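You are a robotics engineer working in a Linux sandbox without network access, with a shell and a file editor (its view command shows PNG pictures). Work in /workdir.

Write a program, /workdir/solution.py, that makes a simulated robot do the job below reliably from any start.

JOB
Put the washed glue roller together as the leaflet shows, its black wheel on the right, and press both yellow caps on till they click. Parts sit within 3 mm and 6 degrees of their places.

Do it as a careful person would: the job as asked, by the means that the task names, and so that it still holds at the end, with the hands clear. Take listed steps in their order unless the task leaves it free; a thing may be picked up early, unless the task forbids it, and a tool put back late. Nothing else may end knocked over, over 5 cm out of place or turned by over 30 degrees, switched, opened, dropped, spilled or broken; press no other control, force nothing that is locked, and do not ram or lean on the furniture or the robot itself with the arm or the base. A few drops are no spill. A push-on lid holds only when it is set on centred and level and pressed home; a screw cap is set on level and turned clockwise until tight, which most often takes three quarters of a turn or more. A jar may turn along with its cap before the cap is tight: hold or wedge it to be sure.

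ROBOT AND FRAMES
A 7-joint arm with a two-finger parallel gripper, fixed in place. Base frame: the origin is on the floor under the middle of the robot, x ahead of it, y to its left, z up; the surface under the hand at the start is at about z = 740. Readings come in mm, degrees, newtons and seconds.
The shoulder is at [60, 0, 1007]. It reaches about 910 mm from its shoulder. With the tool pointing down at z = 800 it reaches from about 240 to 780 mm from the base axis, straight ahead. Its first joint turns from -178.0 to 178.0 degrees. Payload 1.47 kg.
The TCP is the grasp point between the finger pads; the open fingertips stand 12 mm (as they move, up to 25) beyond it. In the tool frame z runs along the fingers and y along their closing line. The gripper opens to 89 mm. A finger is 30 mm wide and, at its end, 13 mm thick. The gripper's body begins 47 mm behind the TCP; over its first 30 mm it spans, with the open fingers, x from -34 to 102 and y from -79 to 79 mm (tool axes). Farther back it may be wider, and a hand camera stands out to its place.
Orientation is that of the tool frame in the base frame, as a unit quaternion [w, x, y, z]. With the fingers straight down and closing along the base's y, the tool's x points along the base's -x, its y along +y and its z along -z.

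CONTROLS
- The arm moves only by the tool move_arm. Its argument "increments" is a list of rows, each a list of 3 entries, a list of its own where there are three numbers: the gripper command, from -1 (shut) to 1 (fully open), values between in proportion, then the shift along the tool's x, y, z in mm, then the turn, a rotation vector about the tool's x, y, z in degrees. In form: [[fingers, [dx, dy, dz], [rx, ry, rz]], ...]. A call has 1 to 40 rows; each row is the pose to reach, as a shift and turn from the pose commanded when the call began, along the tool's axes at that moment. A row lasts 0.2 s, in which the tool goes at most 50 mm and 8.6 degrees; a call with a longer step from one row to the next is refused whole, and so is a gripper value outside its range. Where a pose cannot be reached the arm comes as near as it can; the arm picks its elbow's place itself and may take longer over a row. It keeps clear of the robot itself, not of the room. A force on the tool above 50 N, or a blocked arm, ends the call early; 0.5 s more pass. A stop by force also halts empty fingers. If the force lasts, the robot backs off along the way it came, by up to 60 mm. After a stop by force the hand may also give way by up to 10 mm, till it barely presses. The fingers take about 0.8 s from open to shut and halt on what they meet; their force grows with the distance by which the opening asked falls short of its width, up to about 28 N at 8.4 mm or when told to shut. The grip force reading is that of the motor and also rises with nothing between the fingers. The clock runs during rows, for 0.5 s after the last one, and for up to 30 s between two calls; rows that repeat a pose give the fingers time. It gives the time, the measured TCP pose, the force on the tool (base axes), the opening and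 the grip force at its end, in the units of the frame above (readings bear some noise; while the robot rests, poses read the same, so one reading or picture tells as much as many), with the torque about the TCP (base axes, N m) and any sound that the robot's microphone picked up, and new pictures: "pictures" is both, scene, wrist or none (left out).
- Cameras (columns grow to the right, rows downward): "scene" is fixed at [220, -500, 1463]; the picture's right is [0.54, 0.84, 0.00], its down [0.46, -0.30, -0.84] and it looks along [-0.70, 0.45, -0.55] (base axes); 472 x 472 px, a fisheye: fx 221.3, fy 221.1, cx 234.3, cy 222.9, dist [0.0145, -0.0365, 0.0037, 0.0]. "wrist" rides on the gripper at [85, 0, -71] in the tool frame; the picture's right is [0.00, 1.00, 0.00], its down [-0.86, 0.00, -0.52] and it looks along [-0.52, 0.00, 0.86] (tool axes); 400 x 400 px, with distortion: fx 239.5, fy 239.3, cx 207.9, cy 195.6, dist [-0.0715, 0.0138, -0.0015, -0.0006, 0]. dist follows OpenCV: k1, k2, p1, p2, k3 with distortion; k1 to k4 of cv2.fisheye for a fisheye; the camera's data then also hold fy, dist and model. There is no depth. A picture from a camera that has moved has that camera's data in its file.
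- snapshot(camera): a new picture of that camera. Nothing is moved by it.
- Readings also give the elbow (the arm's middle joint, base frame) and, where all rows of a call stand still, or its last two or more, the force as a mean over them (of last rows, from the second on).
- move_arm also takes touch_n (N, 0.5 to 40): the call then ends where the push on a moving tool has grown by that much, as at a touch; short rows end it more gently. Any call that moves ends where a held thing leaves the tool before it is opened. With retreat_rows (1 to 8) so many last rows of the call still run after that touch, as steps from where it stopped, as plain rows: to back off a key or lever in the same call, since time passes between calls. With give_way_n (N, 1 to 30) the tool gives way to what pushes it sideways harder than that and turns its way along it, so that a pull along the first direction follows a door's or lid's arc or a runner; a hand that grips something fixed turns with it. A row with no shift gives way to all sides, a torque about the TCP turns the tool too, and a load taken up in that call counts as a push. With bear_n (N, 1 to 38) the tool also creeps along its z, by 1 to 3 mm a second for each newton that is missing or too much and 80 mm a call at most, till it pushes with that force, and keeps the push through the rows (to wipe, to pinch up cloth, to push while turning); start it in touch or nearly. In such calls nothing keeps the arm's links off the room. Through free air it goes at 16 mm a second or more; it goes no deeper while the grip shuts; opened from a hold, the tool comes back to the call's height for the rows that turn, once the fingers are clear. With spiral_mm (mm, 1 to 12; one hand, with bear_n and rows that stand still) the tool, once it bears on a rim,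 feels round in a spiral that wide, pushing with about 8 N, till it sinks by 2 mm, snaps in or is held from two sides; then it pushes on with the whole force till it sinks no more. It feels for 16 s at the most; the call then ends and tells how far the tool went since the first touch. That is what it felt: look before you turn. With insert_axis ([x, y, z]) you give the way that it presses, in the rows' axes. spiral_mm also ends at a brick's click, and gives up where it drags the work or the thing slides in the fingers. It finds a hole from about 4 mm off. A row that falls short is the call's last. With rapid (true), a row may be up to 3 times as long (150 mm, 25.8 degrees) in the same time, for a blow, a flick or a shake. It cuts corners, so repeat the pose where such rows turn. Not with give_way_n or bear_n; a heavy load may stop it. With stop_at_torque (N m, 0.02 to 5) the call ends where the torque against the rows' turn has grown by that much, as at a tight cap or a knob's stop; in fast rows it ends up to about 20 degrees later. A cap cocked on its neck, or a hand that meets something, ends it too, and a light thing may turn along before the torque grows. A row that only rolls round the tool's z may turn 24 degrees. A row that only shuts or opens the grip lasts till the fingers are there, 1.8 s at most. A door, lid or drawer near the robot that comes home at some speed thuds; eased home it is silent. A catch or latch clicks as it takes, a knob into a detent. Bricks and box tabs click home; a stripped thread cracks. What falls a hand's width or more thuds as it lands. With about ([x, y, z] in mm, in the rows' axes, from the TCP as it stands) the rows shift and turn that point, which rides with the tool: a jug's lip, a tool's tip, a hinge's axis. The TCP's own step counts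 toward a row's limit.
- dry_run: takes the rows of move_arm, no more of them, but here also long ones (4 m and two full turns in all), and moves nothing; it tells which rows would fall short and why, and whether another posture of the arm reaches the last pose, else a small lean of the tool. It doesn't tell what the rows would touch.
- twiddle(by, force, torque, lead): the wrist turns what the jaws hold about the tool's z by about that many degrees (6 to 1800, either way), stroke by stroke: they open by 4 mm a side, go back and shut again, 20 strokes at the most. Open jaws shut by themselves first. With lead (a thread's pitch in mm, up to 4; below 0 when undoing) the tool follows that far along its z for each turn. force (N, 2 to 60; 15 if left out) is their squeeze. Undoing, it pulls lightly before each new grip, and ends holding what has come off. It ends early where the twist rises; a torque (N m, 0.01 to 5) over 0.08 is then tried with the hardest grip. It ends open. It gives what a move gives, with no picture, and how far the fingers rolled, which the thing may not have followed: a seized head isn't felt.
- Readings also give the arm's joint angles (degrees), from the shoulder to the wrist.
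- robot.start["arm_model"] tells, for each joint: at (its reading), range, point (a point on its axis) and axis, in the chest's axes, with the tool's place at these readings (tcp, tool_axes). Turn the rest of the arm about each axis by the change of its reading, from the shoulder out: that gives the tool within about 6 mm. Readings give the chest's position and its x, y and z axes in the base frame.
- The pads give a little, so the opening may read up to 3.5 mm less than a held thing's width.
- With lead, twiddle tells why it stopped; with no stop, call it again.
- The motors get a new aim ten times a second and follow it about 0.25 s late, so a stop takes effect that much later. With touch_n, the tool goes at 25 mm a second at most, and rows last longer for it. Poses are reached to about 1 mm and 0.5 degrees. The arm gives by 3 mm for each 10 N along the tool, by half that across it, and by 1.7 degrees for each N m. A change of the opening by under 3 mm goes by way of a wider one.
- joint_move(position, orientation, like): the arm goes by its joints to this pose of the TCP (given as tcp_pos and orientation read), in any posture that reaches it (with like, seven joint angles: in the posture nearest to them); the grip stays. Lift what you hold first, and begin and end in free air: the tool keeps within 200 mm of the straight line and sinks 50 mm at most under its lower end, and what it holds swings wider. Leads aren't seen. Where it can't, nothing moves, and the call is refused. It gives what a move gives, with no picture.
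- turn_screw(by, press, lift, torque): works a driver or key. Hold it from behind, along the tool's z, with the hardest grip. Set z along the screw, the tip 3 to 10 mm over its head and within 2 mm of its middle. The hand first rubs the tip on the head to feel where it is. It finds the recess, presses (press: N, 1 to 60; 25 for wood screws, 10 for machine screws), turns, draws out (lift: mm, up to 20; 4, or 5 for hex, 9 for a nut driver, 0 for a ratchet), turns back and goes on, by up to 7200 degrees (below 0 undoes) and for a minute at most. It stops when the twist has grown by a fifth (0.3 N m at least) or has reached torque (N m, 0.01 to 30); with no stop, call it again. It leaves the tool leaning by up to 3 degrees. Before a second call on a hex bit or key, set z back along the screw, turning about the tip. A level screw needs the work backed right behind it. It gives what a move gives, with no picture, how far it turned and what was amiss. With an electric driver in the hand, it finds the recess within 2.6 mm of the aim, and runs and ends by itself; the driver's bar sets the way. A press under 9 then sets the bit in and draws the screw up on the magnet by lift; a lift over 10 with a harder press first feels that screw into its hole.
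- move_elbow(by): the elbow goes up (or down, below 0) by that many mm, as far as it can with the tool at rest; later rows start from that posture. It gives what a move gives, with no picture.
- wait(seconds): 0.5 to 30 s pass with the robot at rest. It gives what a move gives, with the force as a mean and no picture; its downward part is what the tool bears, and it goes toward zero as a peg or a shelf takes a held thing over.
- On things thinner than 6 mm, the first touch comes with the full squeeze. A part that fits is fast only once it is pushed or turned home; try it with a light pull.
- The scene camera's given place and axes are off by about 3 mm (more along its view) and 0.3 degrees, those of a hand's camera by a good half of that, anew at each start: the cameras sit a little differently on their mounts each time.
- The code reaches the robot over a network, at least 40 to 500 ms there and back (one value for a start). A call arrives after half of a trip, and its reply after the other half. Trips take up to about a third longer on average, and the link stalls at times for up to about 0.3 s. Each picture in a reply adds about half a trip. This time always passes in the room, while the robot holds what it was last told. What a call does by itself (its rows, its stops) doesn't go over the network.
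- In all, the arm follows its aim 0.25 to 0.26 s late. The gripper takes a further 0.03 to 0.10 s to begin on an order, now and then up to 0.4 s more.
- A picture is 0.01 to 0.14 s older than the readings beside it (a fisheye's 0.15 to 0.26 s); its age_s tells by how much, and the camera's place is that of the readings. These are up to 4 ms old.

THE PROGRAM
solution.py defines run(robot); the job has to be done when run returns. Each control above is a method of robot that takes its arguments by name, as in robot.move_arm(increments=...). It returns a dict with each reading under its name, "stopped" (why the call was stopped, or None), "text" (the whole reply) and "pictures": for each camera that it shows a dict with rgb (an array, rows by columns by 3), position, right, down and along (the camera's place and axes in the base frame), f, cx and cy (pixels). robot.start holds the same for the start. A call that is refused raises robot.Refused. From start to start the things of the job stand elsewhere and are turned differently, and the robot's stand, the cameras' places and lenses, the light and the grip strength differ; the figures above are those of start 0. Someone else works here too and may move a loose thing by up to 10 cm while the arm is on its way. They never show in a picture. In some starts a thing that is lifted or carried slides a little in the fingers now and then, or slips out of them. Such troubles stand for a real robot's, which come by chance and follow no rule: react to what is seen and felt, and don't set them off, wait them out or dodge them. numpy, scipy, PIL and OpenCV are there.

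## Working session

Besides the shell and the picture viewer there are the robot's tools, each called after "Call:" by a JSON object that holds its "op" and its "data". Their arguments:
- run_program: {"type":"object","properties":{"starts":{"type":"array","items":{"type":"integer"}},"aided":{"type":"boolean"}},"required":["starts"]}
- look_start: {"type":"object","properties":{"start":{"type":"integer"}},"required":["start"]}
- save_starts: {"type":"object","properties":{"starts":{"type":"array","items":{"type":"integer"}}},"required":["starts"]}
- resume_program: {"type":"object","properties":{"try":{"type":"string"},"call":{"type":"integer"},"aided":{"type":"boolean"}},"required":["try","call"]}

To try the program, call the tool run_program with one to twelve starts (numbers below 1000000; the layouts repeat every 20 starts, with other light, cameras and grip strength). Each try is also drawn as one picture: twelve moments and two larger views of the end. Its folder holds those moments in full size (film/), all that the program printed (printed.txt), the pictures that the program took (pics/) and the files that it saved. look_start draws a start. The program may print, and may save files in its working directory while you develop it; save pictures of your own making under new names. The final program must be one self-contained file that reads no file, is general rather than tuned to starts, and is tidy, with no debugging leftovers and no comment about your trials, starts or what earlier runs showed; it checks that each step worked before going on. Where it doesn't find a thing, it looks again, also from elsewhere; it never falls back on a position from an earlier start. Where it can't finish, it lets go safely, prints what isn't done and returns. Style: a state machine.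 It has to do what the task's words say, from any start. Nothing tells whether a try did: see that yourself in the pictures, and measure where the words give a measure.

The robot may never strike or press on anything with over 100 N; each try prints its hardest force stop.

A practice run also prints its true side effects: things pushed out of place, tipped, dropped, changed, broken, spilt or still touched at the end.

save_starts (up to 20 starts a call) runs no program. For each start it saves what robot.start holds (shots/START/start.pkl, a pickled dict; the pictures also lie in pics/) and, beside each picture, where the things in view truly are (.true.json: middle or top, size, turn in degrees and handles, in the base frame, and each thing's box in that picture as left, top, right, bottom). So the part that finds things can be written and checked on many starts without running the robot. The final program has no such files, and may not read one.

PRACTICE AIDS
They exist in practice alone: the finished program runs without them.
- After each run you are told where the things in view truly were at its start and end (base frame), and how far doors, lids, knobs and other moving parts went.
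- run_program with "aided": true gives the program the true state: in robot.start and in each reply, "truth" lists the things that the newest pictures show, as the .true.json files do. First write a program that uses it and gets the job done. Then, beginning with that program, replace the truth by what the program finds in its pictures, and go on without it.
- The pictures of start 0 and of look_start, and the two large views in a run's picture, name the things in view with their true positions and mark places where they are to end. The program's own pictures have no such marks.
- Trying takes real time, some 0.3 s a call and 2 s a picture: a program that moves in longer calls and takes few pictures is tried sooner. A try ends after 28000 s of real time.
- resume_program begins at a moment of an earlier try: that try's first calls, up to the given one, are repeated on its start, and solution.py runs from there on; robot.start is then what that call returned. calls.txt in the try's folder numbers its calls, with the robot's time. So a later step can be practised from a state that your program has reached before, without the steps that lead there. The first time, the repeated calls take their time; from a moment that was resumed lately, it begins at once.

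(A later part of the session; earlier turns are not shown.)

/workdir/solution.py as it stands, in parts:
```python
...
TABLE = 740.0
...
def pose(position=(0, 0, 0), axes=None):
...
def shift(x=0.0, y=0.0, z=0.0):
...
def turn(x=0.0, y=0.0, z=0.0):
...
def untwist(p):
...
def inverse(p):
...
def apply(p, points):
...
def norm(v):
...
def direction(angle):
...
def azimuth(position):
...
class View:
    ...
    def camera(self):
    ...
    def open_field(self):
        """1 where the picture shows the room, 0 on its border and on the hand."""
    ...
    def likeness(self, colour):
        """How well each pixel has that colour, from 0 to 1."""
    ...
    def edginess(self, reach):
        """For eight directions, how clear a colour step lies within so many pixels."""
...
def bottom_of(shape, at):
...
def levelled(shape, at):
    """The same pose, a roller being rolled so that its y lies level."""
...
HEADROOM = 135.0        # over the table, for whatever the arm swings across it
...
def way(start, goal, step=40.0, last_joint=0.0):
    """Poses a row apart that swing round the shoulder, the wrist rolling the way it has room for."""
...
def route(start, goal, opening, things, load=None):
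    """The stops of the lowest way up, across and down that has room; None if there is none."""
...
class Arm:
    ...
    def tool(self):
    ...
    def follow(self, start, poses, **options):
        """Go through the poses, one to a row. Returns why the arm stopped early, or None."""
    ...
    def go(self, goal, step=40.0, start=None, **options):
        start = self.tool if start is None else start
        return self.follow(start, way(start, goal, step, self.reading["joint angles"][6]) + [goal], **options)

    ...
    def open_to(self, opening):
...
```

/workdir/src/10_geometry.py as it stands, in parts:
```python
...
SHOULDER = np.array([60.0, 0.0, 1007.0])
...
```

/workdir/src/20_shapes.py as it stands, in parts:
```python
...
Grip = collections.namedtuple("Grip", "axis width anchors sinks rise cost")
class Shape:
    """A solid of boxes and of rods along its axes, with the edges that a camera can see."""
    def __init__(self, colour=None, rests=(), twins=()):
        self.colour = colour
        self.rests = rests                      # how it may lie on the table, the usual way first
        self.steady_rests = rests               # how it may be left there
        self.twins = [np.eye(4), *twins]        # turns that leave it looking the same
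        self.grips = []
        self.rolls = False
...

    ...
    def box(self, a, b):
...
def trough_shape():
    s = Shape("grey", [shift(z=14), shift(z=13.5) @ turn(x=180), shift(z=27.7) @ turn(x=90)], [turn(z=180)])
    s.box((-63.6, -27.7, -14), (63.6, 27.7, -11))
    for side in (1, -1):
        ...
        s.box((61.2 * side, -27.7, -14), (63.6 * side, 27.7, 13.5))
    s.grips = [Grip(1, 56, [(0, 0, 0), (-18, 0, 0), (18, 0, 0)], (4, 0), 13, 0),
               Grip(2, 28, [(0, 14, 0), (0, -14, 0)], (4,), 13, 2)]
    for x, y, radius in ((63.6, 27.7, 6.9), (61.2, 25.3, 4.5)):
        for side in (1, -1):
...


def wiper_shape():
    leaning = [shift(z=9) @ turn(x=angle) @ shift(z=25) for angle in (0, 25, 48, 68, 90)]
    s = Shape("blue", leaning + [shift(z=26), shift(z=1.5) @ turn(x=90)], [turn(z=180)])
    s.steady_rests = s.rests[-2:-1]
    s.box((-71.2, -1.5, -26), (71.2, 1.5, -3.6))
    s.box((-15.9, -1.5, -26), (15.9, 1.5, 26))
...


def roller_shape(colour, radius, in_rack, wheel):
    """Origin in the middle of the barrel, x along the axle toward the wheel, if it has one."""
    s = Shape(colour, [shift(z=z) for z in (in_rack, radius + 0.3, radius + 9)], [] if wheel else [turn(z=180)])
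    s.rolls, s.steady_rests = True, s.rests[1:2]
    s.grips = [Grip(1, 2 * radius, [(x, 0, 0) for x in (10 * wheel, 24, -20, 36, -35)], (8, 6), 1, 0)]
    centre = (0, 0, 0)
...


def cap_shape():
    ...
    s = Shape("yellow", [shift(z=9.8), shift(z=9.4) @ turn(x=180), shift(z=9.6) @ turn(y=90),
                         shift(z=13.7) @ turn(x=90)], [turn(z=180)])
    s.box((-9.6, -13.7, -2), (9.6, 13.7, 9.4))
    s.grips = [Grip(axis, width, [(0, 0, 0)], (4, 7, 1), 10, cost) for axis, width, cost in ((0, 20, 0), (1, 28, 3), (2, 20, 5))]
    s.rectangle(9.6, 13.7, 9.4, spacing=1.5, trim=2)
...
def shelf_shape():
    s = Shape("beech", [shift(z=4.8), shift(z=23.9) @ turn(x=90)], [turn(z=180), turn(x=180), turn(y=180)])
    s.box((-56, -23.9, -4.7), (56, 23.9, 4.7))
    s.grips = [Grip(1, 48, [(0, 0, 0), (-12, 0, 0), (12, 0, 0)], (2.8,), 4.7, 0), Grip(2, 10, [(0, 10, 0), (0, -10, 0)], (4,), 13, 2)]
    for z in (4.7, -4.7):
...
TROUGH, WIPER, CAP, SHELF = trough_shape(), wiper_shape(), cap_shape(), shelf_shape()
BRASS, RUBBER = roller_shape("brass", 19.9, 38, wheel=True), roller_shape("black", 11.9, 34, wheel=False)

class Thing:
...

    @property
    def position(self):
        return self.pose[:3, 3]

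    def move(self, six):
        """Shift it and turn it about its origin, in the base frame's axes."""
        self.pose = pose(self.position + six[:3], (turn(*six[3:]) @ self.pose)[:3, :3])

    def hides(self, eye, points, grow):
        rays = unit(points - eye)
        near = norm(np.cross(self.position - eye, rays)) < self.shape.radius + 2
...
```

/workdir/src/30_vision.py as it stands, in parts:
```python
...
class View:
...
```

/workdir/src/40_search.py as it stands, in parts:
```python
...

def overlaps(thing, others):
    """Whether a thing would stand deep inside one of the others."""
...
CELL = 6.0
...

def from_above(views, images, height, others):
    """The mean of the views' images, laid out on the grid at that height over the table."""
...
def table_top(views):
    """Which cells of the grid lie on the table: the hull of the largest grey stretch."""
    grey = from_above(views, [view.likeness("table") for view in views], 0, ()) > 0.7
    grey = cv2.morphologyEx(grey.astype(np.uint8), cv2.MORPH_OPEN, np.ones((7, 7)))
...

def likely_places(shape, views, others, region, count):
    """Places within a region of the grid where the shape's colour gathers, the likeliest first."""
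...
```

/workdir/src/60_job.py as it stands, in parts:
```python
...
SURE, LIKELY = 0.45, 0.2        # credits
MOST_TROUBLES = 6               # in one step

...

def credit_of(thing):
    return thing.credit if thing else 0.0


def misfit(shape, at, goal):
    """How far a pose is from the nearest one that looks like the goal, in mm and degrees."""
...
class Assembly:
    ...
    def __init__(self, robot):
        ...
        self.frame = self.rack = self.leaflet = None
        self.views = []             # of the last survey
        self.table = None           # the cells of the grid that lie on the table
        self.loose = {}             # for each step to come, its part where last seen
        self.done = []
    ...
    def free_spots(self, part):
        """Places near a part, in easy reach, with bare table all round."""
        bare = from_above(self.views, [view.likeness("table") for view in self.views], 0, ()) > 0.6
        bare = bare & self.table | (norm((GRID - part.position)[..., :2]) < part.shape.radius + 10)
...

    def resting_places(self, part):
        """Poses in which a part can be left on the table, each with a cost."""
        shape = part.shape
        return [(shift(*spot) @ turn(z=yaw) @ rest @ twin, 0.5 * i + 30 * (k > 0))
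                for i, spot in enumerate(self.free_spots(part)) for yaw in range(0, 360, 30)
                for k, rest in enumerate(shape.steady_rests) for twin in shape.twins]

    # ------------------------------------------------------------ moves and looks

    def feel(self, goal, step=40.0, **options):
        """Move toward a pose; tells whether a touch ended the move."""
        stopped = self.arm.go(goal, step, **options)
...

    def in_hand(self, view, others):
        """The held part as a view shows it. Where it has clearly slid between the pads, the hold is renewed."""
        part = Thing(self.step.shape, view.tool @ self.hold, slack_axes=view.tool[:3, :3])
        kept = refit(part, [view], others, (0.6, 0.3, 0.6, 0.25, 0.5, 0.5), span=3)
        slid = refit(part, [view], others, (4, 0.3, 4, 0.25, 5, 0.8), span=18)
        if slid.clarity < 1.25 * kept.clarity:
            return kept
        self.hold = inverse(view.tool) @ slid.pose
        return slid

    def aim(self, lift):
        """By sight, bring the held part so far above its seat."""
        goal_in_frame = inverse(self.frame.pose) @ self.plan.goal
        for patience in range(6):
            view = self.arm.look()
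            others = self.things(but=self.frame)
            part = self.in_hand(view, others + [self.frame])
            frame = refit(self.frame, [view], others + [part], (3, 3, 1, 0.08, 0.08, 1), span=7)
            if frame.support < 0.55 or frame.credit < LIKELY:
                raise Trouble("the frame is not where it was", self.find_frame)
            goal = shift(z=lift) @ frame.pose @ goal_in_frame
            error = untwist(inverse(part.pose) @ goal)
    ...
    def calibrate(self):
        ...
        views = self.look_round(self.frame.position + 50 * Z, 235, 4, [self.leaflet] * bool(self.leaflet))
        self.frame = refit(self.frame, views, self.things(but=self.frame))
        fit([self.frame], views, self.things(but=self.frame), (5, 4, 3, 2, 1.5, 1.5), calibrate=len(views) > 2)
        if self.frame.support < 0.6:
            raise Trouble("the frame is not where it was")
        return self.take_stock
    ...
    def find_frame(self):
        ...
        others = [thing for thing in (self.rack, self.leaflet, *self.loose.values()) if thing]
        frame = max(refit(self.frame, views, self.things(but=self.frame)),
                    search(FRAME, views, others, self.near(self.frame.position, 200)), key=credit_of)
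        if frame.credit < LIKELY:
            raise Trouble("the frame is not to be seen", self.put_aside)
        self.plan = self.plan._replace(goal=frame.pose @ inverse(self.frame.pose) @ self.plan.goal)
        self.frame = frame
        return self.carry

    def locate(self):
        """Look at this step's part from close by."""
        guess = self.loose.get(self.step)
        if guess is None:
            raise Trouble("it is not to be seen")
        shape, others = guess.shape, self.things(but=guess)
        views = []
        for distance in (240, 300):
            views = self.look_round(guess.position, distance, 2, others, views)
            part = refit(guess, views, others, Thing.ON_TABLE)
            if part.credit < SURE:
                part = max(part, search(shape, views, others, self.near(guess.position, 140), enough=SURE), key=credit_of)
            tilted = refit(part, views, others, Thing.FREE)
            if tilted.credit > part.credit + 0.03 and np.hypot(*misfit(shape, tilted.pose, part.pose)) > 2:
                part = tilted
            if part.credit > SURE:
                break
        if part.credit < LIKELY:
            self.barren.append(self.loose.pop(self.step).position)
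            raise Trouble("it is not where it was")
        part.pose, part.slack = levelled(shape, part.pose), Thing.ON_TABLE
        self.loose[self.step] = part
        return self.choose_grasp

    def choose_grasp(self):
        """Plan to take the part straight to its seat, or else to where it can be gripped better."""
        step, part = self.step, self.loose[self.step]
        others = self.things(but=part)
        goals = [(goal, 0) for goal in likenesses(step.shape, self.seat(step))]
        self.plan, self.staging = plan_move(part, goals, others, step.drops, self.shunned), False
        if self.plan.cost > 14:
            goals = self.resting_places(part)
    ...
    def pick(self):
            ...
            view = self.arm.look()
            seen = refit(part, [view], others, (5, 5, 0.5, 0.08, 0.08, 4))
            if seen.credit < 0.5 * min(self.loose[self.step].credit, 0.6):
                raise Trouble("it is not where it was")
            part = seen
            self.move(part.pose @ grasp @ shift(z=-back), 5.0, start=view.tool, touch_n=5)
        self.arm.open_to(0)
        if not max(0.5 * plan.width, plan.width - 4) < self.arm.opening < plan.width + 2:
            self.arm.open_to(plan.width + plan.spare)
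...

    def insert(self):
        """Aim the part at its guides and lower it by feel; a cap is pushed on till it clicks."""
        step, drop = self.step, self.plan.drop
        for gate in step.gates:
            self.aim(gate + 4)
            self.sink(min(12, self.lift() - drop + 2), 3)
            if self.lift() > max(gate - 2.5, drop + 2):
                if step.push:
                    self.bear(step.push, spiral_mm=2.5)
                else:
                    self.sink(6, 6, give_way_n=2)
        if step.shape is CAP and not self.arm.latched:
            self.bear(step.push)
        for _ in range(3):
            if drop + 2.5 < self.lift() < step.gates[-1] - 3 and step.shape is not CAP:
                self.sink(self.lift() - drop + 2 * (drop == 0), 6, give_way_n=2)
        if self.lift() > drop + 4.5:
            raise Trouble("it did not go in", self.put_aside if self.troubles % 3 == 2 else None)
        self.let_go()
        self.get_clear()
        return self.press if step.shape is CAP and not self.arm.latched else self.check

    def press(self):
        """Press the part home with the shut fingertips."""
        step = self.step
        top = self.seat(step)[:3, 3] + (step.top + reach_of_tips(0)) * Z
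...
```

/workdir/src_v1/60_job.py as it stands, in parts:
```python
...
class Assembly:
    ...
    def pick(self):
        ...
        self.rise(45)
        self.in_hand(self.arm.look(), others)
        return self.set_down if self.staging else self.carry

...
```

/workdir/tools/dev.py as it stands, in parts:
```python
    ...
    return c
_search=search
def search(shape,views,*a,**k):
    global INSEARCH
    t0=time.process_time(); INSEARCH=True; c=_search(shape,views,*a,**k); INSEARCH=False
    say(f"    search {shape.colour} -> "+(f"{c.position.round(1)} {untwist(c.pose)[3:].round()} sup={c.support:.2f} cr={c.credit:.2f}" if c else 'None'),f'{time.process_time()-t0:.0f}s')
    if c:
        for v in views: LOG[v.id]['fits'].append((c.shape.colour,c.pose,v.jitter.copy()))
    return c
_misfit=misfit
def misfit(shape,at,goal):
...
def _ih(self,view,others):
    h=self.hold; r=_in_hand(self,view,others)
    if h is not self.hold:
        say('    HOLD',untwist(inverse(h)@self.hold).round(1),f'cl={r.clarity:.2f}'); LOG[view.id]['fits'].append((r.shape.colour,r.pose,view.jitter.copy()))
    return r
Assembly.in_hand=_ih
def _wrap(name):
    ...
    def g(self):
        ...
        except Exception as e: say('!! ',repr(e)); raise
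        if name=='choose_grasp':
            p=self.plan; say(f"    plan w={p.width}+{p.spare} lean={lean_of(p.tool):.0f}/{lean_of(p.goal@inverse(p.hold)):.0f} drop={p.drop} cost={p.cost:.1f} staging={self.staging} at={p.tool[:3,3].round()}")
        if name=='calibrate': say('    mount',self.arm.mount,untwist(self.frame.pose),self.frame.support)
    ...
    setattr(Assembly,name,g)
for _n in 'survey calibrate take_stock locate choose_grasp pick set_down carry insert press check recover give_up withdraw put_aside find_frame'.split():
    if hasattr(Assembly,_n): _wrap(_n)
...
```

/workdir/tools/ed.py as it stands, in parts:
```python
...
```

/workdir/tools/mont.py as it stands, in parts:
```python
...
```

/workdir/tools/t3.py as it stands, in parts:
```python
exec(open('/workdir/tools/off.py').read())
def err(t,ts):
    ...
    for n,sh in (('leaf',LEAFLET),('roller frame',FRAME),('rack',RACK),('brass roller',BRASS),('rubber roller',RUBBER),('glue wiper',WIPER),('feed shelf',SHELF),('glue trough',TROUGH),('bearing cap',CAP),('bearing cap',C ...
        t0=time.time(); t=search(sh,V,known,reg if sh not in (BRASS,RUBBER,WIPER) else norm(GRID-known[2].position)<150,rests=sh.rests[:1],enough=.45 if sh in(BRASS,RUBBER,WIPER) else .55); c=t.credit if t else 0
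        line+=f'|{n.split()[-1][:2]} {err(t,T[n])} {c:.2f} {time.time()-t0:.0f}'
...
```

View /workdir/out/a.png

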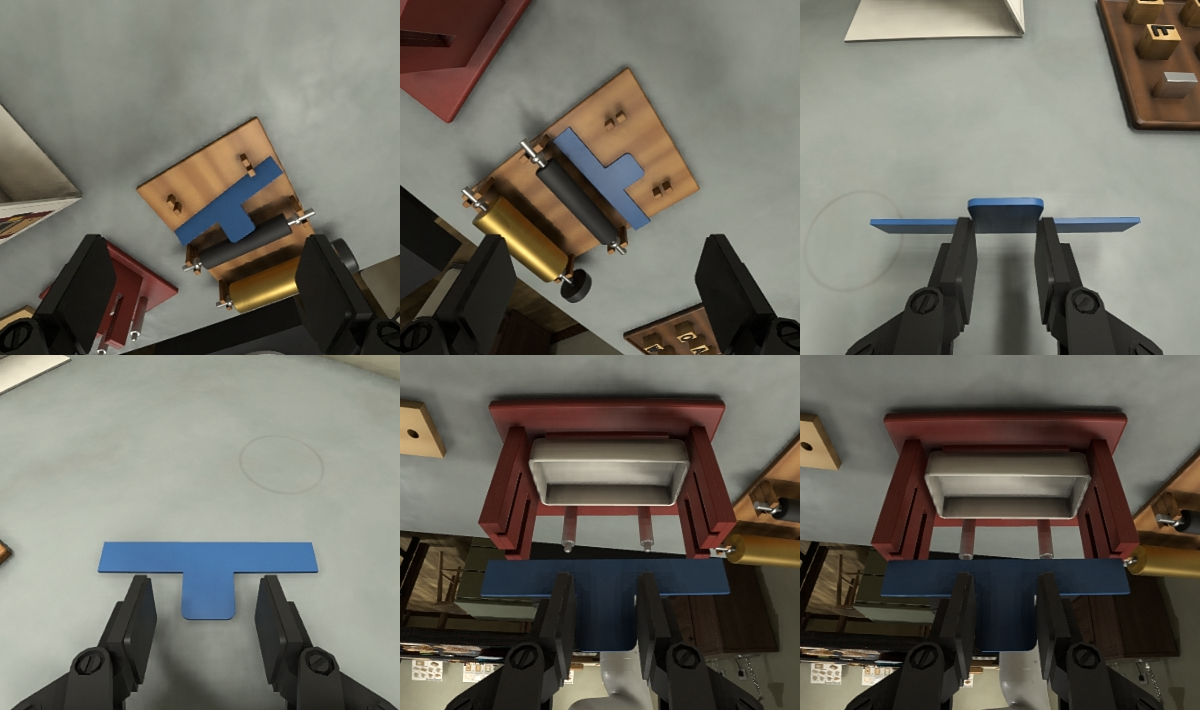

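```bash
cd /workdir; cat > tools/stats.py <<'E'
import glob,re,sys,collections,numpy as np
S=collections.defaultdict(list)
for f in sorted(sum([glob.glob(f'/workdir/runs/{p}*/log.txt') for p in sys.argv[1:]],[])):
    blocks=re.split(r'^== ',open(f).read(),flags=re.M)[1:]
    for b in blocks:
        st=b.split()[0]
        if '!!' in b: continue
        fits=re.findall(r'fit (\w+) \[[\d, ]*\] moved=.*? sup=([\d.]+)/(\d+) cr=([\d.]+) cl=([\d.]+)',b)
        if st=='locate': fits=[max(fits[-2:],key=lambda x:float(x[3]))]
        if st=='pick': fits=fits[:2]
        for c,s,n,cr,cl in fits:
            if st in('locate','pick','insert','check'): S[st,c].append((float(s),float(cr),float(cl)))
for k in sorted(S):
    a=np.array(S[k]); q=lambda v:' '.join('%.2f'%x for x in np.r_[np.sort(v)[:4],np.median(v)])
    print('%-7s %-7s %3d'%(*k,len(a)),'sup',q(a[:,0]),'| cr',q(a[:,1]),'| cl',q(a[:,2]))
E
python3 tools/stats.py 018 019
```

```text
check   beech     9 sup 0.90 0.91 0.93 0.99 0.99 | cr 0.86 0.87 0.89 0.94 0.94 | cl 0.48 0.59 0.61 0.62 0.63
check   black     9 sup 0.69 0.71 0.71 0.74 0.74 | cr 0.50 0.53 0.54 0.56 0.61 | cl 0.36 0.37 0.37 0.39 0.39
check   blue      9 sup 0.87 0.90 0.91 0.93 0.95 | cr 0.54 0.73 0.73 0.79 0.81 | cl 0.48 0.54 0.54 0.58 0.60
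check   brass     9 sup 0.68 0.69 0.70 0.70 0.77 | cr 0.39 0.39 0.41 0.45 0.53 | cl 0.27 0.27 0.31 0.33 0.35
check   grey      9 sup 0.82 0.82 0.87 0.90 0.90 | cr 0.70 0.71 0.73 0.78 0.79 | cl 0.43 0.52 0.53 0.55 0.55
check   red      63 sup 0.79 0.79 0.80 0.82 0.89 | cr 0.68 0.70 0.71 0.72 0.83 | cl 0.38 0.38 0.40 0.40 0.50
check   yellow   18 sup 0.86 0.86 0.87 0.87 0.91 | cr 0.66 0.68 0.71 0.73 0.78 | cl 0.53 0.54 0.56 0.57 0.59
insert  beech    32 sup 0.91 0.95 0.97 0.97 0.99 | cr 0.72 0.73 0.73 0.73 0.88 | cl 0.55 0.55 0.55 0.55 0.59
insert  black    28 sup 0.72 0.72 0.74 0.74 0.78 | cr 0.58 0.58 0.61 0.62 0.69 | cl 0.32 0.33 0.34 0.34 0.38
insert  blue     34 sup 0.85 0.87 0.87 0.88 0.96 | cr 0.78 0.79 0.79 0.80 0.87 | cl 0.54 0.54 0.56 0.56 0.60
insert  brass    40 sup 0.53 0.54 0.62 0.64 0.75 | cr 0.48 0.51 0.55 0.56 0.61 | cl 0.21 0.22 0.23 0.24 0.27
insert  grey     68 sup 0.67 0.68 0.69 0.69 0.77 | cr 0.45 0.45 0.47 0.49 0.63 | cl 0.33 0.33 0.33 0.34 0.42
insert  red     134 sup 0.74 0.74 0.75 0.75 0.86 | cr 0.57 0.60 0.62 0.62 0.76 | cl 0.37 0.39 0.39 0.39 0.49
insert  yellow   66 sup 0.50 0.63 0.71 0.71 0.90 | cr 0.19 0.25 0.25 0.26 0.35 | cl 0.25 0.32 0.35 0.35 0.47
locate  beech     9 sup 0.87 0.88 0.89 0.90 0.92 | cr 0.83 0.85 0.85 0.86 0.88 | cl 0.54 0.55 0.55 0.59 0.60
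locate  black    10 sup 0.77 0.77 0.81 0.83 0.84 | cr 0.44 0.47 0.54 0.55 0.60 | cl 0.42 0.43 0.44 0.46 0.47
locate  blue     15 sup 0.88 0.88 0.89 0.91 0.94 | cr 0.49 0.56 0.58 0.60 0.66 | cl 0.50 0.51 0.52 0.55 0.60
locate  brass    10 sup 0.73 0.76 0.81 0.81 0.81 | cr 0.42 0.45 0.46 0.48 0.53 | cl 0.32 0.34 0.37 0.40 0.41
locate  grey     13 sup 0.49 0.58 0.87 0.89 0.97 | cr 0.36 0.51 0.74 0.79 0.84 | cl 0.32 0.33 0.40 0.45 0.51
locate  yellow   26 sup 0.75 0.76 0.80 0.82 0.90 | cr 0.63 0.63 0.70 0.73 0.81 | cl 0.46 0.46 0.47 0.49 0.53
pick    beech    18 sup 0.90 0.90 0.90 0.91 0.98 | cr 0.79 0.81 0.81 0.82 0.89 | cl 0.59 0.60 0.60 0.61 0.65
pick    black    20 sup 0.74 0.74 0.76 0.77 0.80 | cr 0.44 0.45 0.47 0.48 0.56 | cl 0.40 0.42 0.42 0.43 0.45
pick    blue     22 sup 0.49 0.68 0.96 0.96 0.99 | cr 0.46 0.63 0.82 0.84 0.90 | cl 0.34 0.46 0.59 0.60 0.66
pick    brass    20 sup 0.59 0.61 0.67 0.68 0.74 | cr 0.29 0.30 0.32 0.37 0.46 | cl 0.20 0.21 0.21 0.23 0.31
pick    grey     22 sup 0.55 0.57 0.84 0.87 0.95 | cr 0.48 0.49 0.74 0.80 0.86 | cl 0.31 0.32 0.40 0.46 0.49
pick    yellow   38 sup 0.50 0.71 0.74 0.76 0.90 | cr 0.31 0.58 0.59 0.61 0.74 | cl 0.27 0.45 0.45 0.47 0.54
```

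```bash
cd /workdir; rm -rf src_v2; cp -r src src_v2; cat > /tmp/e1.py <<'E'
import sys; sys.path.insert(0,'/workdir/tools')
from ed import F
s=F('src/20_shapes.py')
s.rep('''        self.rests = rests                      # how it may lie on the table, the usual way first
        self.steady_rests = rests               # how it may be left there
        self.twins = [np.eye(4), *twins]        # turns that leave it looking the same
''','''        self.rests = rests                      # how it may lie on a level floor, the usual way first
        self.regrips = (0,) * len(rests)        # how many more grips it takes from each of these
        self.twins = [np.eye(4), *twins]        # turns that leave it looking the same
        self.lookalikes = []                    # turns that leave its outline much the same
''')
s.rep('''    s = Shape("grey", [shift(z=14), shift(z=13.5) @ turn(x=180), shift(z=27.7) @ turn(x=90)], [turn(z=180)])
''','''    s = Shape("grey", [shift(z=14), shift(z=13.5) @ turn(x=180), shift(z=27.7) @ turn(x=90),
                       shift(z=63.6) @ turn(y=90)], [turn(z=180)])
    s.regrips, s.lookalikes = (0, 2, 2, 1), [turn(x=180)]
''')
s.rep('''    s.grips = [Grip(1, 56, [(0, 0, 0), (-18, 0, 0), (18, 0, 0)], (4, 0), 13, 0),
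               Grip(2, 28, [(0, 14, 0), (0, -14, 0)], (4,), 13, 2)]
''','''    s.grips = [Grip(1, 56, [(x, 0, 0) for x in (0, -18, 18, -46, 46)], (4, 0), 13, 0),
               Grip(2, 28, [(x, y, 0) for x in (0, -46, 46) for y in (14, -14)], (4,), 13, 2)]
''')
s.rep('''    leaning = [shift(z=9) @ turn(x=angle) @ shift(z=25) for angle in (0, 25, 48, 68, 90)]
    s = Shape("blue", leaning + [shift(z=26), shift(z=1.5) @ turn(x=90)], [turn(z=180)])
    s.steady_rests = s.rests[-2:-1]
''','''    s = Shape("blue", [shift(z=1.5) @ turn(x=angle) @ shift(z=25) for angle in (0, 25, 48, 68, 90)], [turn(z=180)])
    s.regrips = (np.inf,) * 4 + (0,)
''')
s.rep('''    s = Shape(colour, [shift(z=z) for z in (in_rack, radius + 0.3, radius + 9)], [] if wheel else [turn(z=180)])
    s.rolls, s.steady_rests = True, s.rests[1:2]
''','''    s = Shape(colour, [shift(z=radius + 0.3), shift(z=in_forks)], [] if wheel else [turn(z=180)])
    s.rolls, s.regrips = True, (0, np.inf)
''').rep('def roller_shape(colour, radius, in_rack, wheel)','def roller_shape(colour, radius, in_forks, wheel)')
s.rep('19.9, 38, wheel=True','19.9, 30, wheel=True').rep('11.9, 34, wheel=False','11.9, 26, wheel=False')
s.rep('''                         shift(z=13.7) @ turn(x=90)], [turn(z=180)])
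''','''                         shift(z=13.7) @ turn(x=90)], [turn(z=180)])
    s.regrips, s.lookalikes = (0, 2, 1, 1), [turn(y=angle) for angle in (90, 180, 270)]
''')
s.rep('''    s.box((-56, -23.9, -4.7), (56, 23.9, 4.7))
''','''    s.regrips = (0, np.inf)
    s.box((-56, -23.9, -4.7), (56, 23.9, 4.7))
''')
s.rep('''    def move(self, six):''','''    @property
    def evidence(self):
        """How much more of its edges the pictures show than they would by chance."""
        return self.seen * (self.clarity - 0.2)

    @property
    def sure(self):
        return self.support > 0.68 and self.credit > 0.38

    def move(self, six):''')

s=F('src/40_search.py')
s.rep('''def overlaps(thing, others):''','''def settle(thing, views, others, slack=Thing.ON_TABLE):
    """A loose part fitted to the views. It is taken to lie another way only where that fits clearly better."""
    best = refit(thing, views, others, slack)
    askew = refit(best, views, others, Thing.FREE)
    before, after = (apply(levelled(thing.shape, t.pose), thing.shape.shell) for t in (best, askew))
    if askew.clarity > 1.1 * best.clarity and norm(after - before).max() > 2:
        best = askew
    return best


def right_way_up(thing, views, others):
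    """Of the poses that give a fitted thing much the same outline, the one that the views bear out."""
    rivals = [refit(Thing(thing.shape, thing.pose @ other), views, others, (1, 1, 0.5, 0.5, 0.5, 2), span=3)
              for other in thing.shape.lookalikes]
    return max([thing] + rivals, key=lambda t: t.evidence + (t is thing) * 0.08 * abs(t.evidence))


def overlaps(thing, others):''')
s.method('from_above','''
def from_above(views, images, height=0.0, others=(), region=np.ones(GRID.shape[:2], bool)):
    """The mean of the views' images, laid out on a region of the grid at that height over the table."""
    points = GRID[region] + height * Z
    total, shown = np.zeros(len(points)), np.zeros(len(points))
    for view, image in zip(views, images):
        spots = view.spots(points)[0]
        field = view.open_field.take(spots) > 0
        for other in others:
            field[field] = ~other.hides(view.camera[:3, 3], points[field], 1.0)
        total += image.take(spots) * field
        shown += field
    result = np.zeros(region.shape, np.float32)
    result[region] = total / np.maximum(shown, 1)
    return result
''',ind='')
s.rep('for view in views], 0, ()) > 0.7','for view in views]) > 0.7')
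a=s.s.index('def likely_places(')
s.s=s.s[:a]+'''def likely_places(shape, views, others, region, heights, count):
    """Places over a region of the grid where the shape's colour gathers, the likeliest first."""
    images = [view.likeness(shape.colour) for view in views]
    if shape.colour == "grey":
        images = [cv2.erode(image, np.ones((5, 5))) * view.edginess(1).max(0) for image, view in zip(images, views)]
    images = [cv2.dilate(image, np.ones((3, 3))) for image in images]
    size = min(shape.radius, 150) / CELL
    shares = np.array([cv2.GaussianBlur(share, (0, 0), 0.4 * size) - 0.7 * cv2.GaussianBlur(share, (0, 0), 1.2 * size)
                       for share in (from_above(views, images, height, others, region) for height in heights)])
    places = []
    while len(places) < count and shares.max() > 0.005:
        level, *cell = np.unravel_index(shares.argmax(), shares.shape)
        place = GRID[tuple(cell)]
        places.append(place + heights[level] * Z)
        shares[:, norm(GRID - place) < max(0.45 * shape.radius, 20)] = 0
    return places


def floor_under(place, things):
    """The height of the table at a place, or of the base plate that stands there."""
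    plates = [thing.shape.high[0, 2] for thing in things if thing.shape in (RACK, FRAME)
              and thing.shape.clearance(apply(inverse(thing.pose), [(*place[:2], TABLE + 2)]), 1.0) < 0]
    return TABLE + max(plates, default=0)


def guesses_at(shape, start, views, others, rises=(0,)):
    """The best poses, each with a score, among those shifted from the start and turned about the vertical."""
    step = 1.3 * tolerance(shape)
    count = min(3 + shape.radius // (2 * step), 11)
    offsets = step * np.arange(-count, count + 1)
    moves = np.array([shift(x, y, z) for x in offsets for y in offsets for z in rises])
    middle = apply(start, shape.patches).mean(0) * (1, 1, 0)
    symmetric = any((start @ twin @ inverse(start))[2, 2] > 0.99 for twin in shape.twins[1:])
    yaws = np.arange(0, 180 if symmetric else 360, min(15.0, np.degrees(2.6 * tolerance(shape) / shape.radius)))
    if shape is LEAFLET:
        yaws = azimuth(middle) - 90 + yaws[yaws < 130] - 65
    guesses = []
    for yaw in yaws:
        at = shift(*middle) @ turn(z=yaw) @ shift(*-middle) @ start
        scores = np.multiply(*agreement(Thing(shape, at), views[:2], others, moves))
        guesses.append((scores.max(), moves[scores.argmax()] @ at))
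    peaks = [g for k, g in enumerate(guesses) if g[0] >= max(guesses[k - 1][0], guesses[(k + 1) % len(guesses)][0])]
    return sorted(peaks, key=lambda guess: -guess[0])[:2]


def most_credible(things, others):
    return max((thing for thing in things if not overlaps(thing, others)), key=credit_of, default=None)


def credit_of(thing):
    return thing.credit if thing else 0.0


def search(shape, views, others, region, rests=None, enough=0.6):
    """The most credible thing of that shape that lies on the floor of a region of the grid, or None."""
    best = None
    height = apply(shape.rests[0], shape.patches)[:, 2].mean()
    for place in likely_places(shape, views, others, region, [height], 6):
        near, found = best_views(place, views, others, 3), []
        for rest in rests or shape.rests:
            middle = apply(rest, shape.patches).mean(0)
            start = shift(*(place - middle)[:2], floor_under(place, others)) @ rest
            found += [refit(Thing(shape, at), near, others, span=4 + tolerance(shape))
                      for _, at in guesses_at(shape, start, near, others)]
        best = max(best, most_credible(found, others), key=credit_of)
        if credit_of(best) > enough:
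            break
    return best


def attitudes(shape):
    """Turns that tip a shape every way, about 25 degrees apart; of those that look the same, one."""
    if shape.rolls:
        return [turn(y=pitch) for pitch in ((0, 20, 40, -20, -40) if len(shape.twins) == 1 else (0, 20, 40))]
    kept = []
    for x, y in itertools.product(np.arange(0, 360, 22.5), np.arange(-90, 91, 22.5)):
        tipped = turn(y=y) @ turn(x=x)
        if all((other @ twin)[2, :3] @ tipped[2, :3] < 0.94 for other in kept for twin in shape.twins):
            kept.append(tipped)
    return kept


def search_askew(shape, views, others, region):
    """The same for a thing that leans on others or lies on top of them."""
    found = []
    for place in likely_places(shape, views, others, region, range(10, 131, 15), 2):
        near, guesses = best_views(place, views, others, 4), []
        for attitude in attitudes(shape):
            start = shift(*place - apply(attitude, shape.patches).mean(0)) @ attitude
            guesses += guesses_at(shape, start, near, others, (-10, 0, 10))
        for _, at in sorted(guesses, key=lambda guess: -guess[0])[:8]:
            found.append(refit(refit(Thing(shape, at), near, others, Thing.FREE, span=12), near, others))
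        if any(thing.sure for thing in found):
            break
    return most_credible(found, others)
'''
s.save()

s=F('src/60_job.py')
s.rep('''def credit_of(thing):
    return thing.credit if thing else 0.0


''','')
s.rep('MOST_TROUBLES = 6               # in one step','MOST_TROUBLES = 10              # in one step')
s.rep('for view in self.views], 0, ()) > 0.6','for view in self.views]) > 0.6')
s.rep("        self.views = []             # of the last survey\n","        self.views = []             # of the last survey\n        self.close_views = []       # of this step's part since it last moved\n")
s.method('resting_places','''
    def resting_places(self, part):
        """Poses in which a part can be left on the table, each with a cost. Its top had best face the robot."""
        shape, places = part.shape, []
        for (i, spot), yaw in itertools.product(enumerate(self.free_spots(part)), range(0, 360, 30)):
            for (rest, regrips), twin in itertools.product(zip(shape.rests, shape.regrips), shape.twins):
                at = shift(*spot) @ turn(z=yaw) @ rest @ twin
                if regrips < np.inf:
                    places.append((at, 0.5 * i + 20 * regrips + 6 * (1 + at[:3, 2] @ direction(azimuth(spot))) - 6))
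        return places
''')
s.method('in_hand','''
    def in_hand(self, view, others):
        """The held part as a view shows it. It is taken to have slid far only where that fits clearly better."""
        part = Thing(self.step.shape, view.tool @ self.plan.hold, slack_axes=view.tool[:3, :3])
        slid = refit(part, [view], others, (4, 0.3, 4, 0.25, 5, 0.8), span=18)
        part = refit(part, [view], others, (1.2, 0.3, 1.8, 0.25, 1.5, 0.6))
        if slid.clarity > 1.2 * part.clarity:
            part, self.plan = slid, self.plan._replace(hold=inverse(view.tool) @ slid.pose)
        self.hold = inverse(view.tool) @ part.pose
        return part

    def inspect(self, guess, others):
        """A loose part as two close looks at a guess of its pose show it."""
        views = self.look_round(guess.position, 240, 2, others)
        self.close_views += views
        part = settle(guess, views, others)
        if self.troubles:
            part = right_way_up(part, best_views(part.position, self.close_views, others, 4), others)
        part.pose, part.slack = levelled(part.shape, part.pose), Thing.ON_TABLE
        return part
''')
s.method('locate','''
    def locate(self):
        """Look at this step's part from close by."""
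        guess = self.loose.get(self.step)
        if guess is None:
            raise Trouble("it is not to be seen")
        self.close_views = []
        part = self.inspect(guess, self.things(but=guess))
        if not part.sure:
            return self.hunt
        self.loose[self.step] = part
        return self.choose_grasp

    def hunt(self):
        """Search for the part round where it was: near by, then farther off, then on top of things."""
        guess = self.loose[self.step]
        shape, others, best = guess.shape, self.things(but=guess), None
        for method, reach, distance, looks in ((search, 160, 0, 0), (search, 340, 400, 3), (search_askew, 250, 0, 0)):
            if looks:
                self.close_views = self.look_round(guess.position, distance, looks, others, self.close_views)
            found = method(shape, self.close_views, others, self.near(guess.position, reach))
            if credit_of(found) > LIKELY:
                best = max(best, self.inspect(found, others), key=credit_of)
            if best and best.sure:
                break
        if credit_of(best) < LIKELY or best.support < 0.6:
            self.barren.append(self.loose.pop(self.step).position)
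            raise Trouble("it is not where it was")
        self.loose[self.step] = best
        return self.choose_grasp
''')
s.rep('''        others = self.things(but=part)
        goals = [(goal, 0) for goal in likenesses''','''        if np.less(misfit(step.shape, part.pose, self.seat(step)), (2.8, 5)).all():
            del self.loose[step]
            return self.press if step.shape is CAP else self.check
        others = self.things(but=part)
        goals = [(goal, 0) for goal in likenesses''')
s.rep('''            seen = refit(part, [view], others, (5, 5, 0.5, 0.08, 0.08, 4))
''','''            seen = refit(part, [view], others, (5, 5, 0.5, 0.08, 0.08, 4))
            if self.troubles:
                seen = max(seen, refit(seen, [view], others, (3, 3, 3, 3, 3, 3)), key=lambda t: t.clarity * (1.15 if t is seen else 1))
''')
s.rep('< self.arm.opening < plan.width + 2:','< self.arm.opening < plan.width + (6 if self.staging else 2):')
s.rep('''        view = self.arm.look()
        self.hold = inverse(view.tool) @ self.in_hand(view, others).pose
''','''        self.in_hand(self.arm.look(), others)
''')
s.method('insert','''
    def insert(self):
        """Aim the part at its guides and lower it by feel; a cap is pushed on till it clicks."""
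        step, drop = self.step, self.plan.drop
        for gate in step.gates:
            rim = max(gate - 5, 0.65 * gate, drop + 2)      # stopped above this, the part is not in its guides
            self.aim(gate + 4)
            self.sink(min(12, self.lift() - drop + 2), 3)
            if self.lift() > rim and step.push:
                self.bear(step.push, spiral_mm=2.5)
            for aside in (0, 2.7, -5.4):
                if self.lift() > rim and not step.push:
                    self.move(shift(*aside * self.frame.pose[:3, 0] + 3 * Z) @ self.arm.tool, 5.0, touch_n=8)
                    self.sink(12, 5, give_way_n=2)
        if step.shape is CAP and not self.arm.latched:
            self.bear(step.push)
        for _ in range(3):
            if drop + 2.5 < self.lift() <= rim and step.shape is not CAP:
                self.sink(self.lift() - drop + 2 * (drop == 0), 6, give_way_n=2)
        if self.lift() > drop + 4.5:
            raise Trouble("it did not go in", self.put_aside if self.troubles % 3 == 2 else None)
        self.let_go()
        self.get_clear()
        return self.press if step.shape is CAP and not self.arm.latched else self.check
''')
s.rep('''        self.plan = self.plan._replace(goal=frame.pose @ inverse(self.frame.pose) @ self.plan.goal)
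        self.frame = frame
        return self.carry
''','''        moved = np.hypot(*misfit(FRAME, frame.pose, self.frame.pose)) > 2
        self.plan = self.plan._replace(goal=frame.pose @ inverse(self.frame.pose) @ self.plan.goal)
        self.frame = frame
        return self.carry if moved else self.put_aside
''')
s.rep('''        frame = max(refit(self.frame, views, self.things(but=self.frame)),
                    search(FRAME, views, others, self.near(self.frame.position, 200)), key=credit_of)
''','''        frame = refit(self.frame, views, self.things(but=self.frame))
        if not frame.sure:
            frame = max(frame, search(FRAME, views, others, self.near(self.frame.position, 200)), key=credit_of)
''')
E
python3 /tmp/e1.py && cat > /tmp/e2.py <<'E'
import sys; sys.path.insert(0,'/workdir/tools')
from ed import F
s=F('tools/dev.py')
s.rep('''_search=search
def search(shape,views,*a,**k):
    global INSEARCH
    t0=time.process_time(); INSEARCH=True; c=_search(shape,views,*a,**k); INSEARCH=False
    say(f"    search {shape.colour} -> "+(f"{c.position.round(1)} {untwist(c.pose)[3:].round()} sup={c.support:.2f} cr={c.credit:.2f}" if c else 'None'),f'{time.process_time()-t0:.0f}s')
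    if c:
        for v in views: LOG[v.id]['fits'].append((c.shape.colour,c.pose,v.jitter.copy()))
    return c
''','''def desc(c): return f"{c.position.round(1)} up={c.pose[2,:3].round(2)} sup={c.support:.2f} cr={c.credit:.2f} cl={c.clarity:.2f}" if c else 'None'
def _ws(f):
    def g(shape,views,*a,**k):
        global INSEARCH
        t0=time.process_time(); INSEARCH=True; c=f(shape,views,*a,**k); INSEARCH=False
        say(f"    {f.__name__} {shape.colour} -> "+desc(c),f'{time.process_time()-t0:.0f}s')
        if c:
            for v in views: LOG[v.id]['fits'].append((c.shape.colour,c.pose,v.jitter.copy()))
        return c
    return g
search=_ws(search); search_askew=_ws(search_askew)
NAME={'grey':'glue trough','blue':'glue wiper','brass':'brass roller','black':'rubber roller','yellow':'bearing cap','beech':'feed shelf'}
_insp=Assembly.inspect
def _i(self,guess,others):
    global INSEARCH
    INSEARCH=True; c=_insp(self,guess,others); INSEARCH=False
    for l in LOG[-2:]: l['fits'].append((c.shape.colour,c.pose,np.zeros(6)))
    tr=[t for l in LOG[-2:] for t in l['truth'] or [] if t['name']==NAME[c.shape.colour]]
    t=min(tr,key=lambda t:norm(c.position-t['centre']),default=None)
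    say(f"    inspect #{len(LOG)-1} {desc(c)} TRUE",t and (t['centre'],t['tilt'])); return c
Assembly.inspect=_i
''')
s.rep('''    h=self.hold; r=_in_hand(self,view,others)
    if h is not self.hold:
        say('    HOLD',untwist(inverse(h)@self.hold).round(1),f'cl={r.clarity:.2f}'); LOG[view.id]['fits'].append((r.shape.colour,r.pose,view.jitter.copy()))
''','''    global INSEARCH
    h=self.plan.hold; INSEARCH=True; r=_in_hand(self,view,others); INSEARCH=False
    say(f'    hand #{view.id}','SLID'*(h is not self.plan.hold),untwist(inverse(h)@self.hold).round(1),f'sup={r.support:.2f} cl={r.clarity:.2f}'); LOG[view.id]['fits'].append((r.shape.colour,r.pose,view.jitter.copy()))
''')
s.rep("put_aside find_frame'","put_aside find_frame hunt'")
s.rep('''        if name=='choose_grasp':
''','''        if name=='choose_grasp' and self.step in self.loose:
''').rep("at={p.tool[:3,3].round()}\")","at={p.tool[:3,3].round()} goalup={p.goal[2,:3].round(1)}\")")
E
python3 /tmp/e2.py; cat > tools/drop.py <<'E'


# ---- practice only: let parts fall during the carry, to exercise the recovery
import zlib
DROPS=set(DROP_STEPS); ARMED=[None]
_carry=Assembly.carry
def _c(self):
    k=STEPS.index(self.step)
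    if k in DROPS:
        DROPS.discard(k); rng=np.random.default_rng(zlib.crc32(self.frame.pose.tobytes())+k)
        goal=shift(z=max(self.step.gates[0]+12,TABLE+HEADROOM-10-bottom_of(self.step.shape,self.plan.goal)))@self.plan.goal@inverse(self.hold)
        stops=route(self.arm.tool,goal,self.arm.opening,self.things(),apply(self.hold,self.step.shape.shell))
        rows=[]; a=self.arm.tool
        for b in stops: rows+=way(a,b,40.,self.arm.reading['joint angles'][6]); a=b
        j=int(rng.integers(0,max(1,int(len(rows)*DROP_SHARE)))); say(f'  DROP at row {j}/{len(rows)}',rows[j][:3,3].round())
        start=self.arm.tool
        if j: self.arm.follow(start,rows[:j]); start=rows[j-1]
        self.arm.grip=(self.arm.opening+12)/44.5-1; self.arm.follow(start,rows[j:j+2]); self.arm.open_to(0); self.check_hold()
    return _carry(self)
Assembly.carry=_c
E
cat > tools/mk.sh <<'E'
#!/bin/bash
# mk.sh none | mk.sh drop "(0,1,2)" share
cd /workdir; (cat src/[1-8]*.py tools/dev.py; echo "DROP_STEPS=${2:-()}; DROP_SHARE=${3:-1}"; cat tools/$1.py) > solution.py; python3 -c "import solution"
E
cat > tools/lg.sh <<'E'
#!/bin/bash
# lg.sh RUNTAG FROM_REGEX [nlines] [occurrence]
f=$(ls -d /workdir/runs/*$1 | tail -1)/log.txt
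awk -v pat="$2" -v occ="${4:-1}" '$0~pat{c++} c>=occ{print}' $f | grep -v "look #" | grep -v "asked=\[0. 0. 0.\] went.*F=.*w=[0-9.]* *$" | sed -e 's/; the command.*//' -e 's/stopped in row [0-9]*: //' -e 's/it sank and bears.*/SANK/' -e "s/'//g" -e 's/  */ /g' -e 's/\[ /[/g' -e 's/ \]/]/g' | cut -c1-170 | head -${3:-40}
E
cat > tools/ev.sh <<'E'
#!/bin/bash
# ev.sh RUNTAG : events only
for d in /workdir/runs/*$1; do echo "# $(basename $d) $(grep '^== ' $d/log.txt | tail -1 | cut -d']' -f2)"; awk '/^== /{st=$0; sub(/ t=.*/,"",st); sub(/== /,"",st)} /^!!/{print " !! " st ": " substr($0,5); on=1} /^== hunt/{on=1} /^== check/{on=0} /DROP/{print} on&&/inspect|search|plan w/{print}' $d/log.txt | sed -e 's/  */ /g' -e 's/\[ /[/g' -e 's/ \]/]/g' -e 's/Trouble//' -e 's/\.0\([],]\)/\1/g' | cut -c1-150; done
E
chmod +x tools/*.sh; tools/mk.sh none; export OMP_NUM_THREADS=1 OPENBLAS_NUM_THREADS=1; sed -i 's/rests=sh.rests\[:1\]/rests=sh.rests[1:2] if sh.rolls else sh.rests[:1]/' tools/t3.py; (python3 tools/t3.py "range(120,130)" > /tmp/a.txt & python3 tools/t3.py "range(130,140)" > /tmp/b.txt; wait); cat /tmp/a.txt /tmp/b.txt
```

```text
120 |le   2/0  0.72 1|fr   1/0  0.88 5|ra   1/0  0.75 6|ro   1/0  0.67 3|ro   1/0  0.79 1|wi   1/0  0.28 8|sh   2/0  0.87 1|tr   2/0  0.71 2|ca   1/1  0.82 1|ca   1/0  0.73 1
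121 |le   5/0  0.71 4|fr   2/0  0.81 5|ra   4/0  0.55 19|ro   3/0  0.49 3|ro   3/1  0.67 2|wi  24/2  0.22 7|sh   4/0  0.93 1|tr   7/0  0.71 2|ca   3/2  0.55 1|ca   3/2  0.62 1
122 |le    ? 0.69 1|fr   3/0  0.92 6|ra   5/0  0.72 7|ro   3/0  0.54 4|ro   4/0  0.70 2|wi   4/0  0.52 2|sh   4/0  0.78 1|tr   4/0  0.76 1|ca   4/1  0.65 1|ca   4/2  0.69 1
123 |le    ? 0.90 1|fr   1/0  0.89 5|ra   2/0  0.82 7|ro   2/0  0.58 3|ro   1/0  0.66 2|wi   2/0  0.48 2|sh   1/0  0.88 1|tr   1/0  0.77 3|ca   1/1  0.71 1|ca   1/0  0.72 1
124 |le   2/0  0.56 1|fr   2/0  0.76 6|ra   2/0  0.69 4|ro   2/0  0.59 4|ro   2/0  0.71 2|wi   2/1  0.27 11|sh   4/0  0.86 2|tr   3/0  0.64 2|ca   3/1  0.62 1|ca   3/1  0.63 1
125 |le   4/0  0.66 1|fr   5/0  0.77 7|ra   5/0  0.73 4|ro   5/0  0.55 4|ro   5/0  0.66 2|wi   2/2  0.11 10|sh   2/1  0.76 1|tr   6/0  0.68 2|ca   3/1  0.59 1|ca   3/2  0.46 4
126 |le   2/0  0.85 1|fr   2/0  0.80 8|ra   1/0  0.66 18|ro   2/0  0.46 5|ro   1/0  0.77 3|wi   2/0  0.23 13|sh   2/0  0.94 2|tr   4/1  0.67 2|ca   1/1  0.70 1|ca   2/3  0.67 1
127 |le   0/0  0.74 1|fr   1/1  0.91 8|ra   1/0  0.82 8|ro   1/0  0.57 4|ro   1/0  0.81 1|wi   1/0  0.27 10|sh   1/0  0.95 1|tr   2/0  0.80 1|ca   0/0  0.77 1|ca   2/1  0.75 1
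128 |le   1/0  0.67 1|fr   1/0  0.88 6|ra   1/1  0.68 8|ro   1/0  0.49 4|ro   1/0  0.74 2|wi   1/0  0.20 9|sh   1/0  0.89 1|tr   3/0  0.71 2|ca   1/3  0.71 1|ca   2/3  0.64 1
129 |le   3/0  0.76 1|fr   1/0  0.88 6|ra   2/0  0.70 9|ro   2/0  0.49 5|ro   2/0  0.76 2|wi   8/0  0.24 10|sh   1/0  0.96 1|tr   4/1  0.71 2|ca   1/2  0.78 1|ca   1/1  0.54 4
130 |le   2/0  0.56 1|fr   3/0  0.83 5|ra   1/0  0.76 10|ro   3/0  0.58 3|ro   2/0  0.74 1|wi   3/0  0.44 8|sh   3/0  0.82 1|tr   4/0  0.68 4|ca   1/0  0.75 1|ca   3/2  0.72 1
131 |le   2/0  0.76 1|fr   2/0  0.87 5|ra   1/0  0.68 8|ro   1/0  0.48 3|ro   2/0  0.72 2|wi   1/0  0.43 8|sh   3/0  0.90 1|tr   2/1  0.85 2|ca   3/0  0.84 1|ca   3/1  0.59 1
132 |le   2/0  0.59 1|fr   4/0  0.83 5|ra   3/0  0.68 5|ro   4/0  0.56 3|ro   3/0  0.75 2|wi   3/1  0.24 8|sh   3/1  0.81 2|tr   2/0  0.70 1|ca   2/1  0.59 1|ca   1/1  0.52 4
133 |le    ? 0.77 1|fr   3/0  0.89 5|ra   4/0  0.77 7|ro   4/0  0.45 18|ro   3/0  0.66 2|wi   3/0  0.35 8|sh   2/0  0.96 1|tr   1/0  0.77 2|ca   2/0  0.70 1|ca   2/2  0.76 1
134 |le    ? 0.65 1|fr   3/0  0.85 6|ra   1/0  0.73 9|ro   1/0  0.57 5|ro   1/1  0.65 3|wi   0/0  0.53 2|sh   3/0  0.86 2|tr 885/0  0.60 2|ca   2/1  0.78 1|ca   2/1  0.75 1
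135 |le   3/0  0.79 2|fr   3/0  0.93 7|ra   3/0  0.80 9|ro   3/0  0.47 4|ro   4/0  0.78 2|wi   3/0  0.29 10|sh   3/0  0.97 2|tr 1030/2  0.55 5|ca   4/0  0.86 1|ca   4/2  0.78 1
136 |le   1/0  0.51 7|fr   1/1  0.87 7|ra   3/0  0.82 10|ro   2/0  0.50 5|ro   1/0  0.76 2|wi   3/0  0.17 12|sh   1/0  0.93 2|tr   1/0  0.81 2|ca   2/2  0.74 1|ca   1/0  0.69 1
137 |le   3/0  0.64 1|fr   3/0  0.89 7|ra   2/1  0.74 8|ro   1/0  0.45 4|ro   1/1  0.71 2|wi  10/0  0.31 9|sh   2/0  0.87 1|tr   2/1  0.75 2|ca   2/2  0.56 1|ca   2/0  0.77 1
138 |le   1/0  0.58 1|fr   1/0  0.87 7|ra   2/0  0.70 4|ro   0/0  0.63 4|ro   1/0  0.77 2|wi   5/0  0.18 8|sh   1/0  0.94 1|tr   1/1  0.76 1|ca   2/0  0.72 1|ca   1/1  0.72 1
139 |le   4/0  0.68 1|fr   1/1  0.85 6|ra   1/0  0.83 9|ro   1/0  0.59 4|ro   1/0  0.75 2|wi   1/0  0.16 10|sh   1/0  0.94 1|tr   1/0  0.74 2|ca   1/2  0.71 1|ca   1/1  0.71 1
```

```bash
cd /workdir; export OMP_NUM_THREADS=1 OPENBLAS_NUM_THREADS=1; cat > tools/t19.py <<'E'
exec(open('/workdir/tools/off.py').read())
ims=[]
for s in (134,135):
    V,L=load(f'start{s}'); reg=table_top(V)&(norm(GRID[...,:2]-SHOULDER[:2])<950)
    fr=truths(alltruth(L),'roller frame')
    t=search(TROUGH,V,fr,reg,TROUGH.rests[:1],enough=.55); print(t.position,t.support,t.credit,t.clarity,t.seen)
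    v=best_views(t.position,V,[],1)[0]; c=v.project(t.position).astype(int); im=bigdraw(v,[t],3)
    ims.append(cv2.getRectSubPix(im,(450,450),(float(3*c[0]),float(3*c[1]))))
mont(ims,2,'/workdir/out/a.png',1)
E
python3 tools/t19.py
```

```text
[999.67  75.21 753.98] 0.6517886 0.5917596444040425 0.2704744651604016 384
[933.65  63.5  754.  ] 0.619355 0.5639397989088379 0.2712494692526056 481
```

View /workdir/out/a.png

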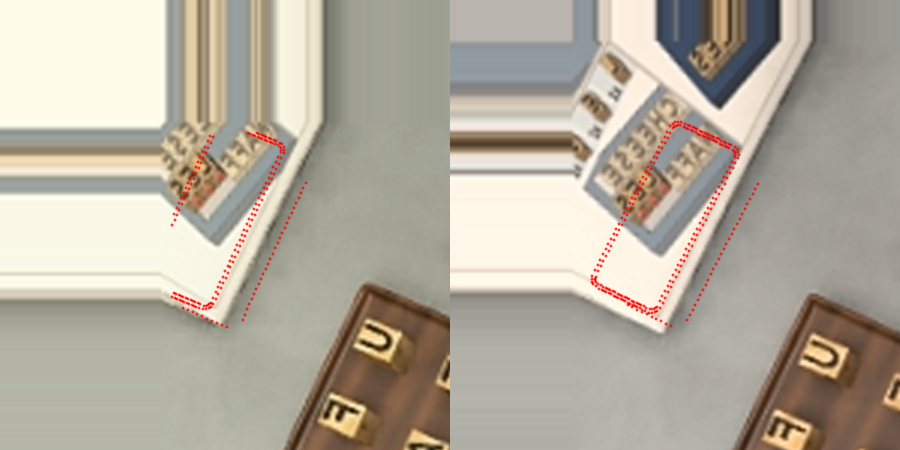

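```bash
cd /workdir; python3 - <<'E'
import sys; sys.path.insert(0,'/workdir/tools')
from ed import F
F('src/40_search.py').rep("        if credit_of(best) > enough:\n","        if credit_of(best) > 0.55 and best.sure:\n").rep("rests=None, enough=0.6):","rests=None):")
F('tools/t3.py').rep(",enough=.45 if sh in(BRASS,RUBBER,WIPER) else .55","")
E
grep -n enough src/*.py; tools/mk.sh drop "(0,1,2,3,4,5,6)" 0.7
```

```text
(no output)
```

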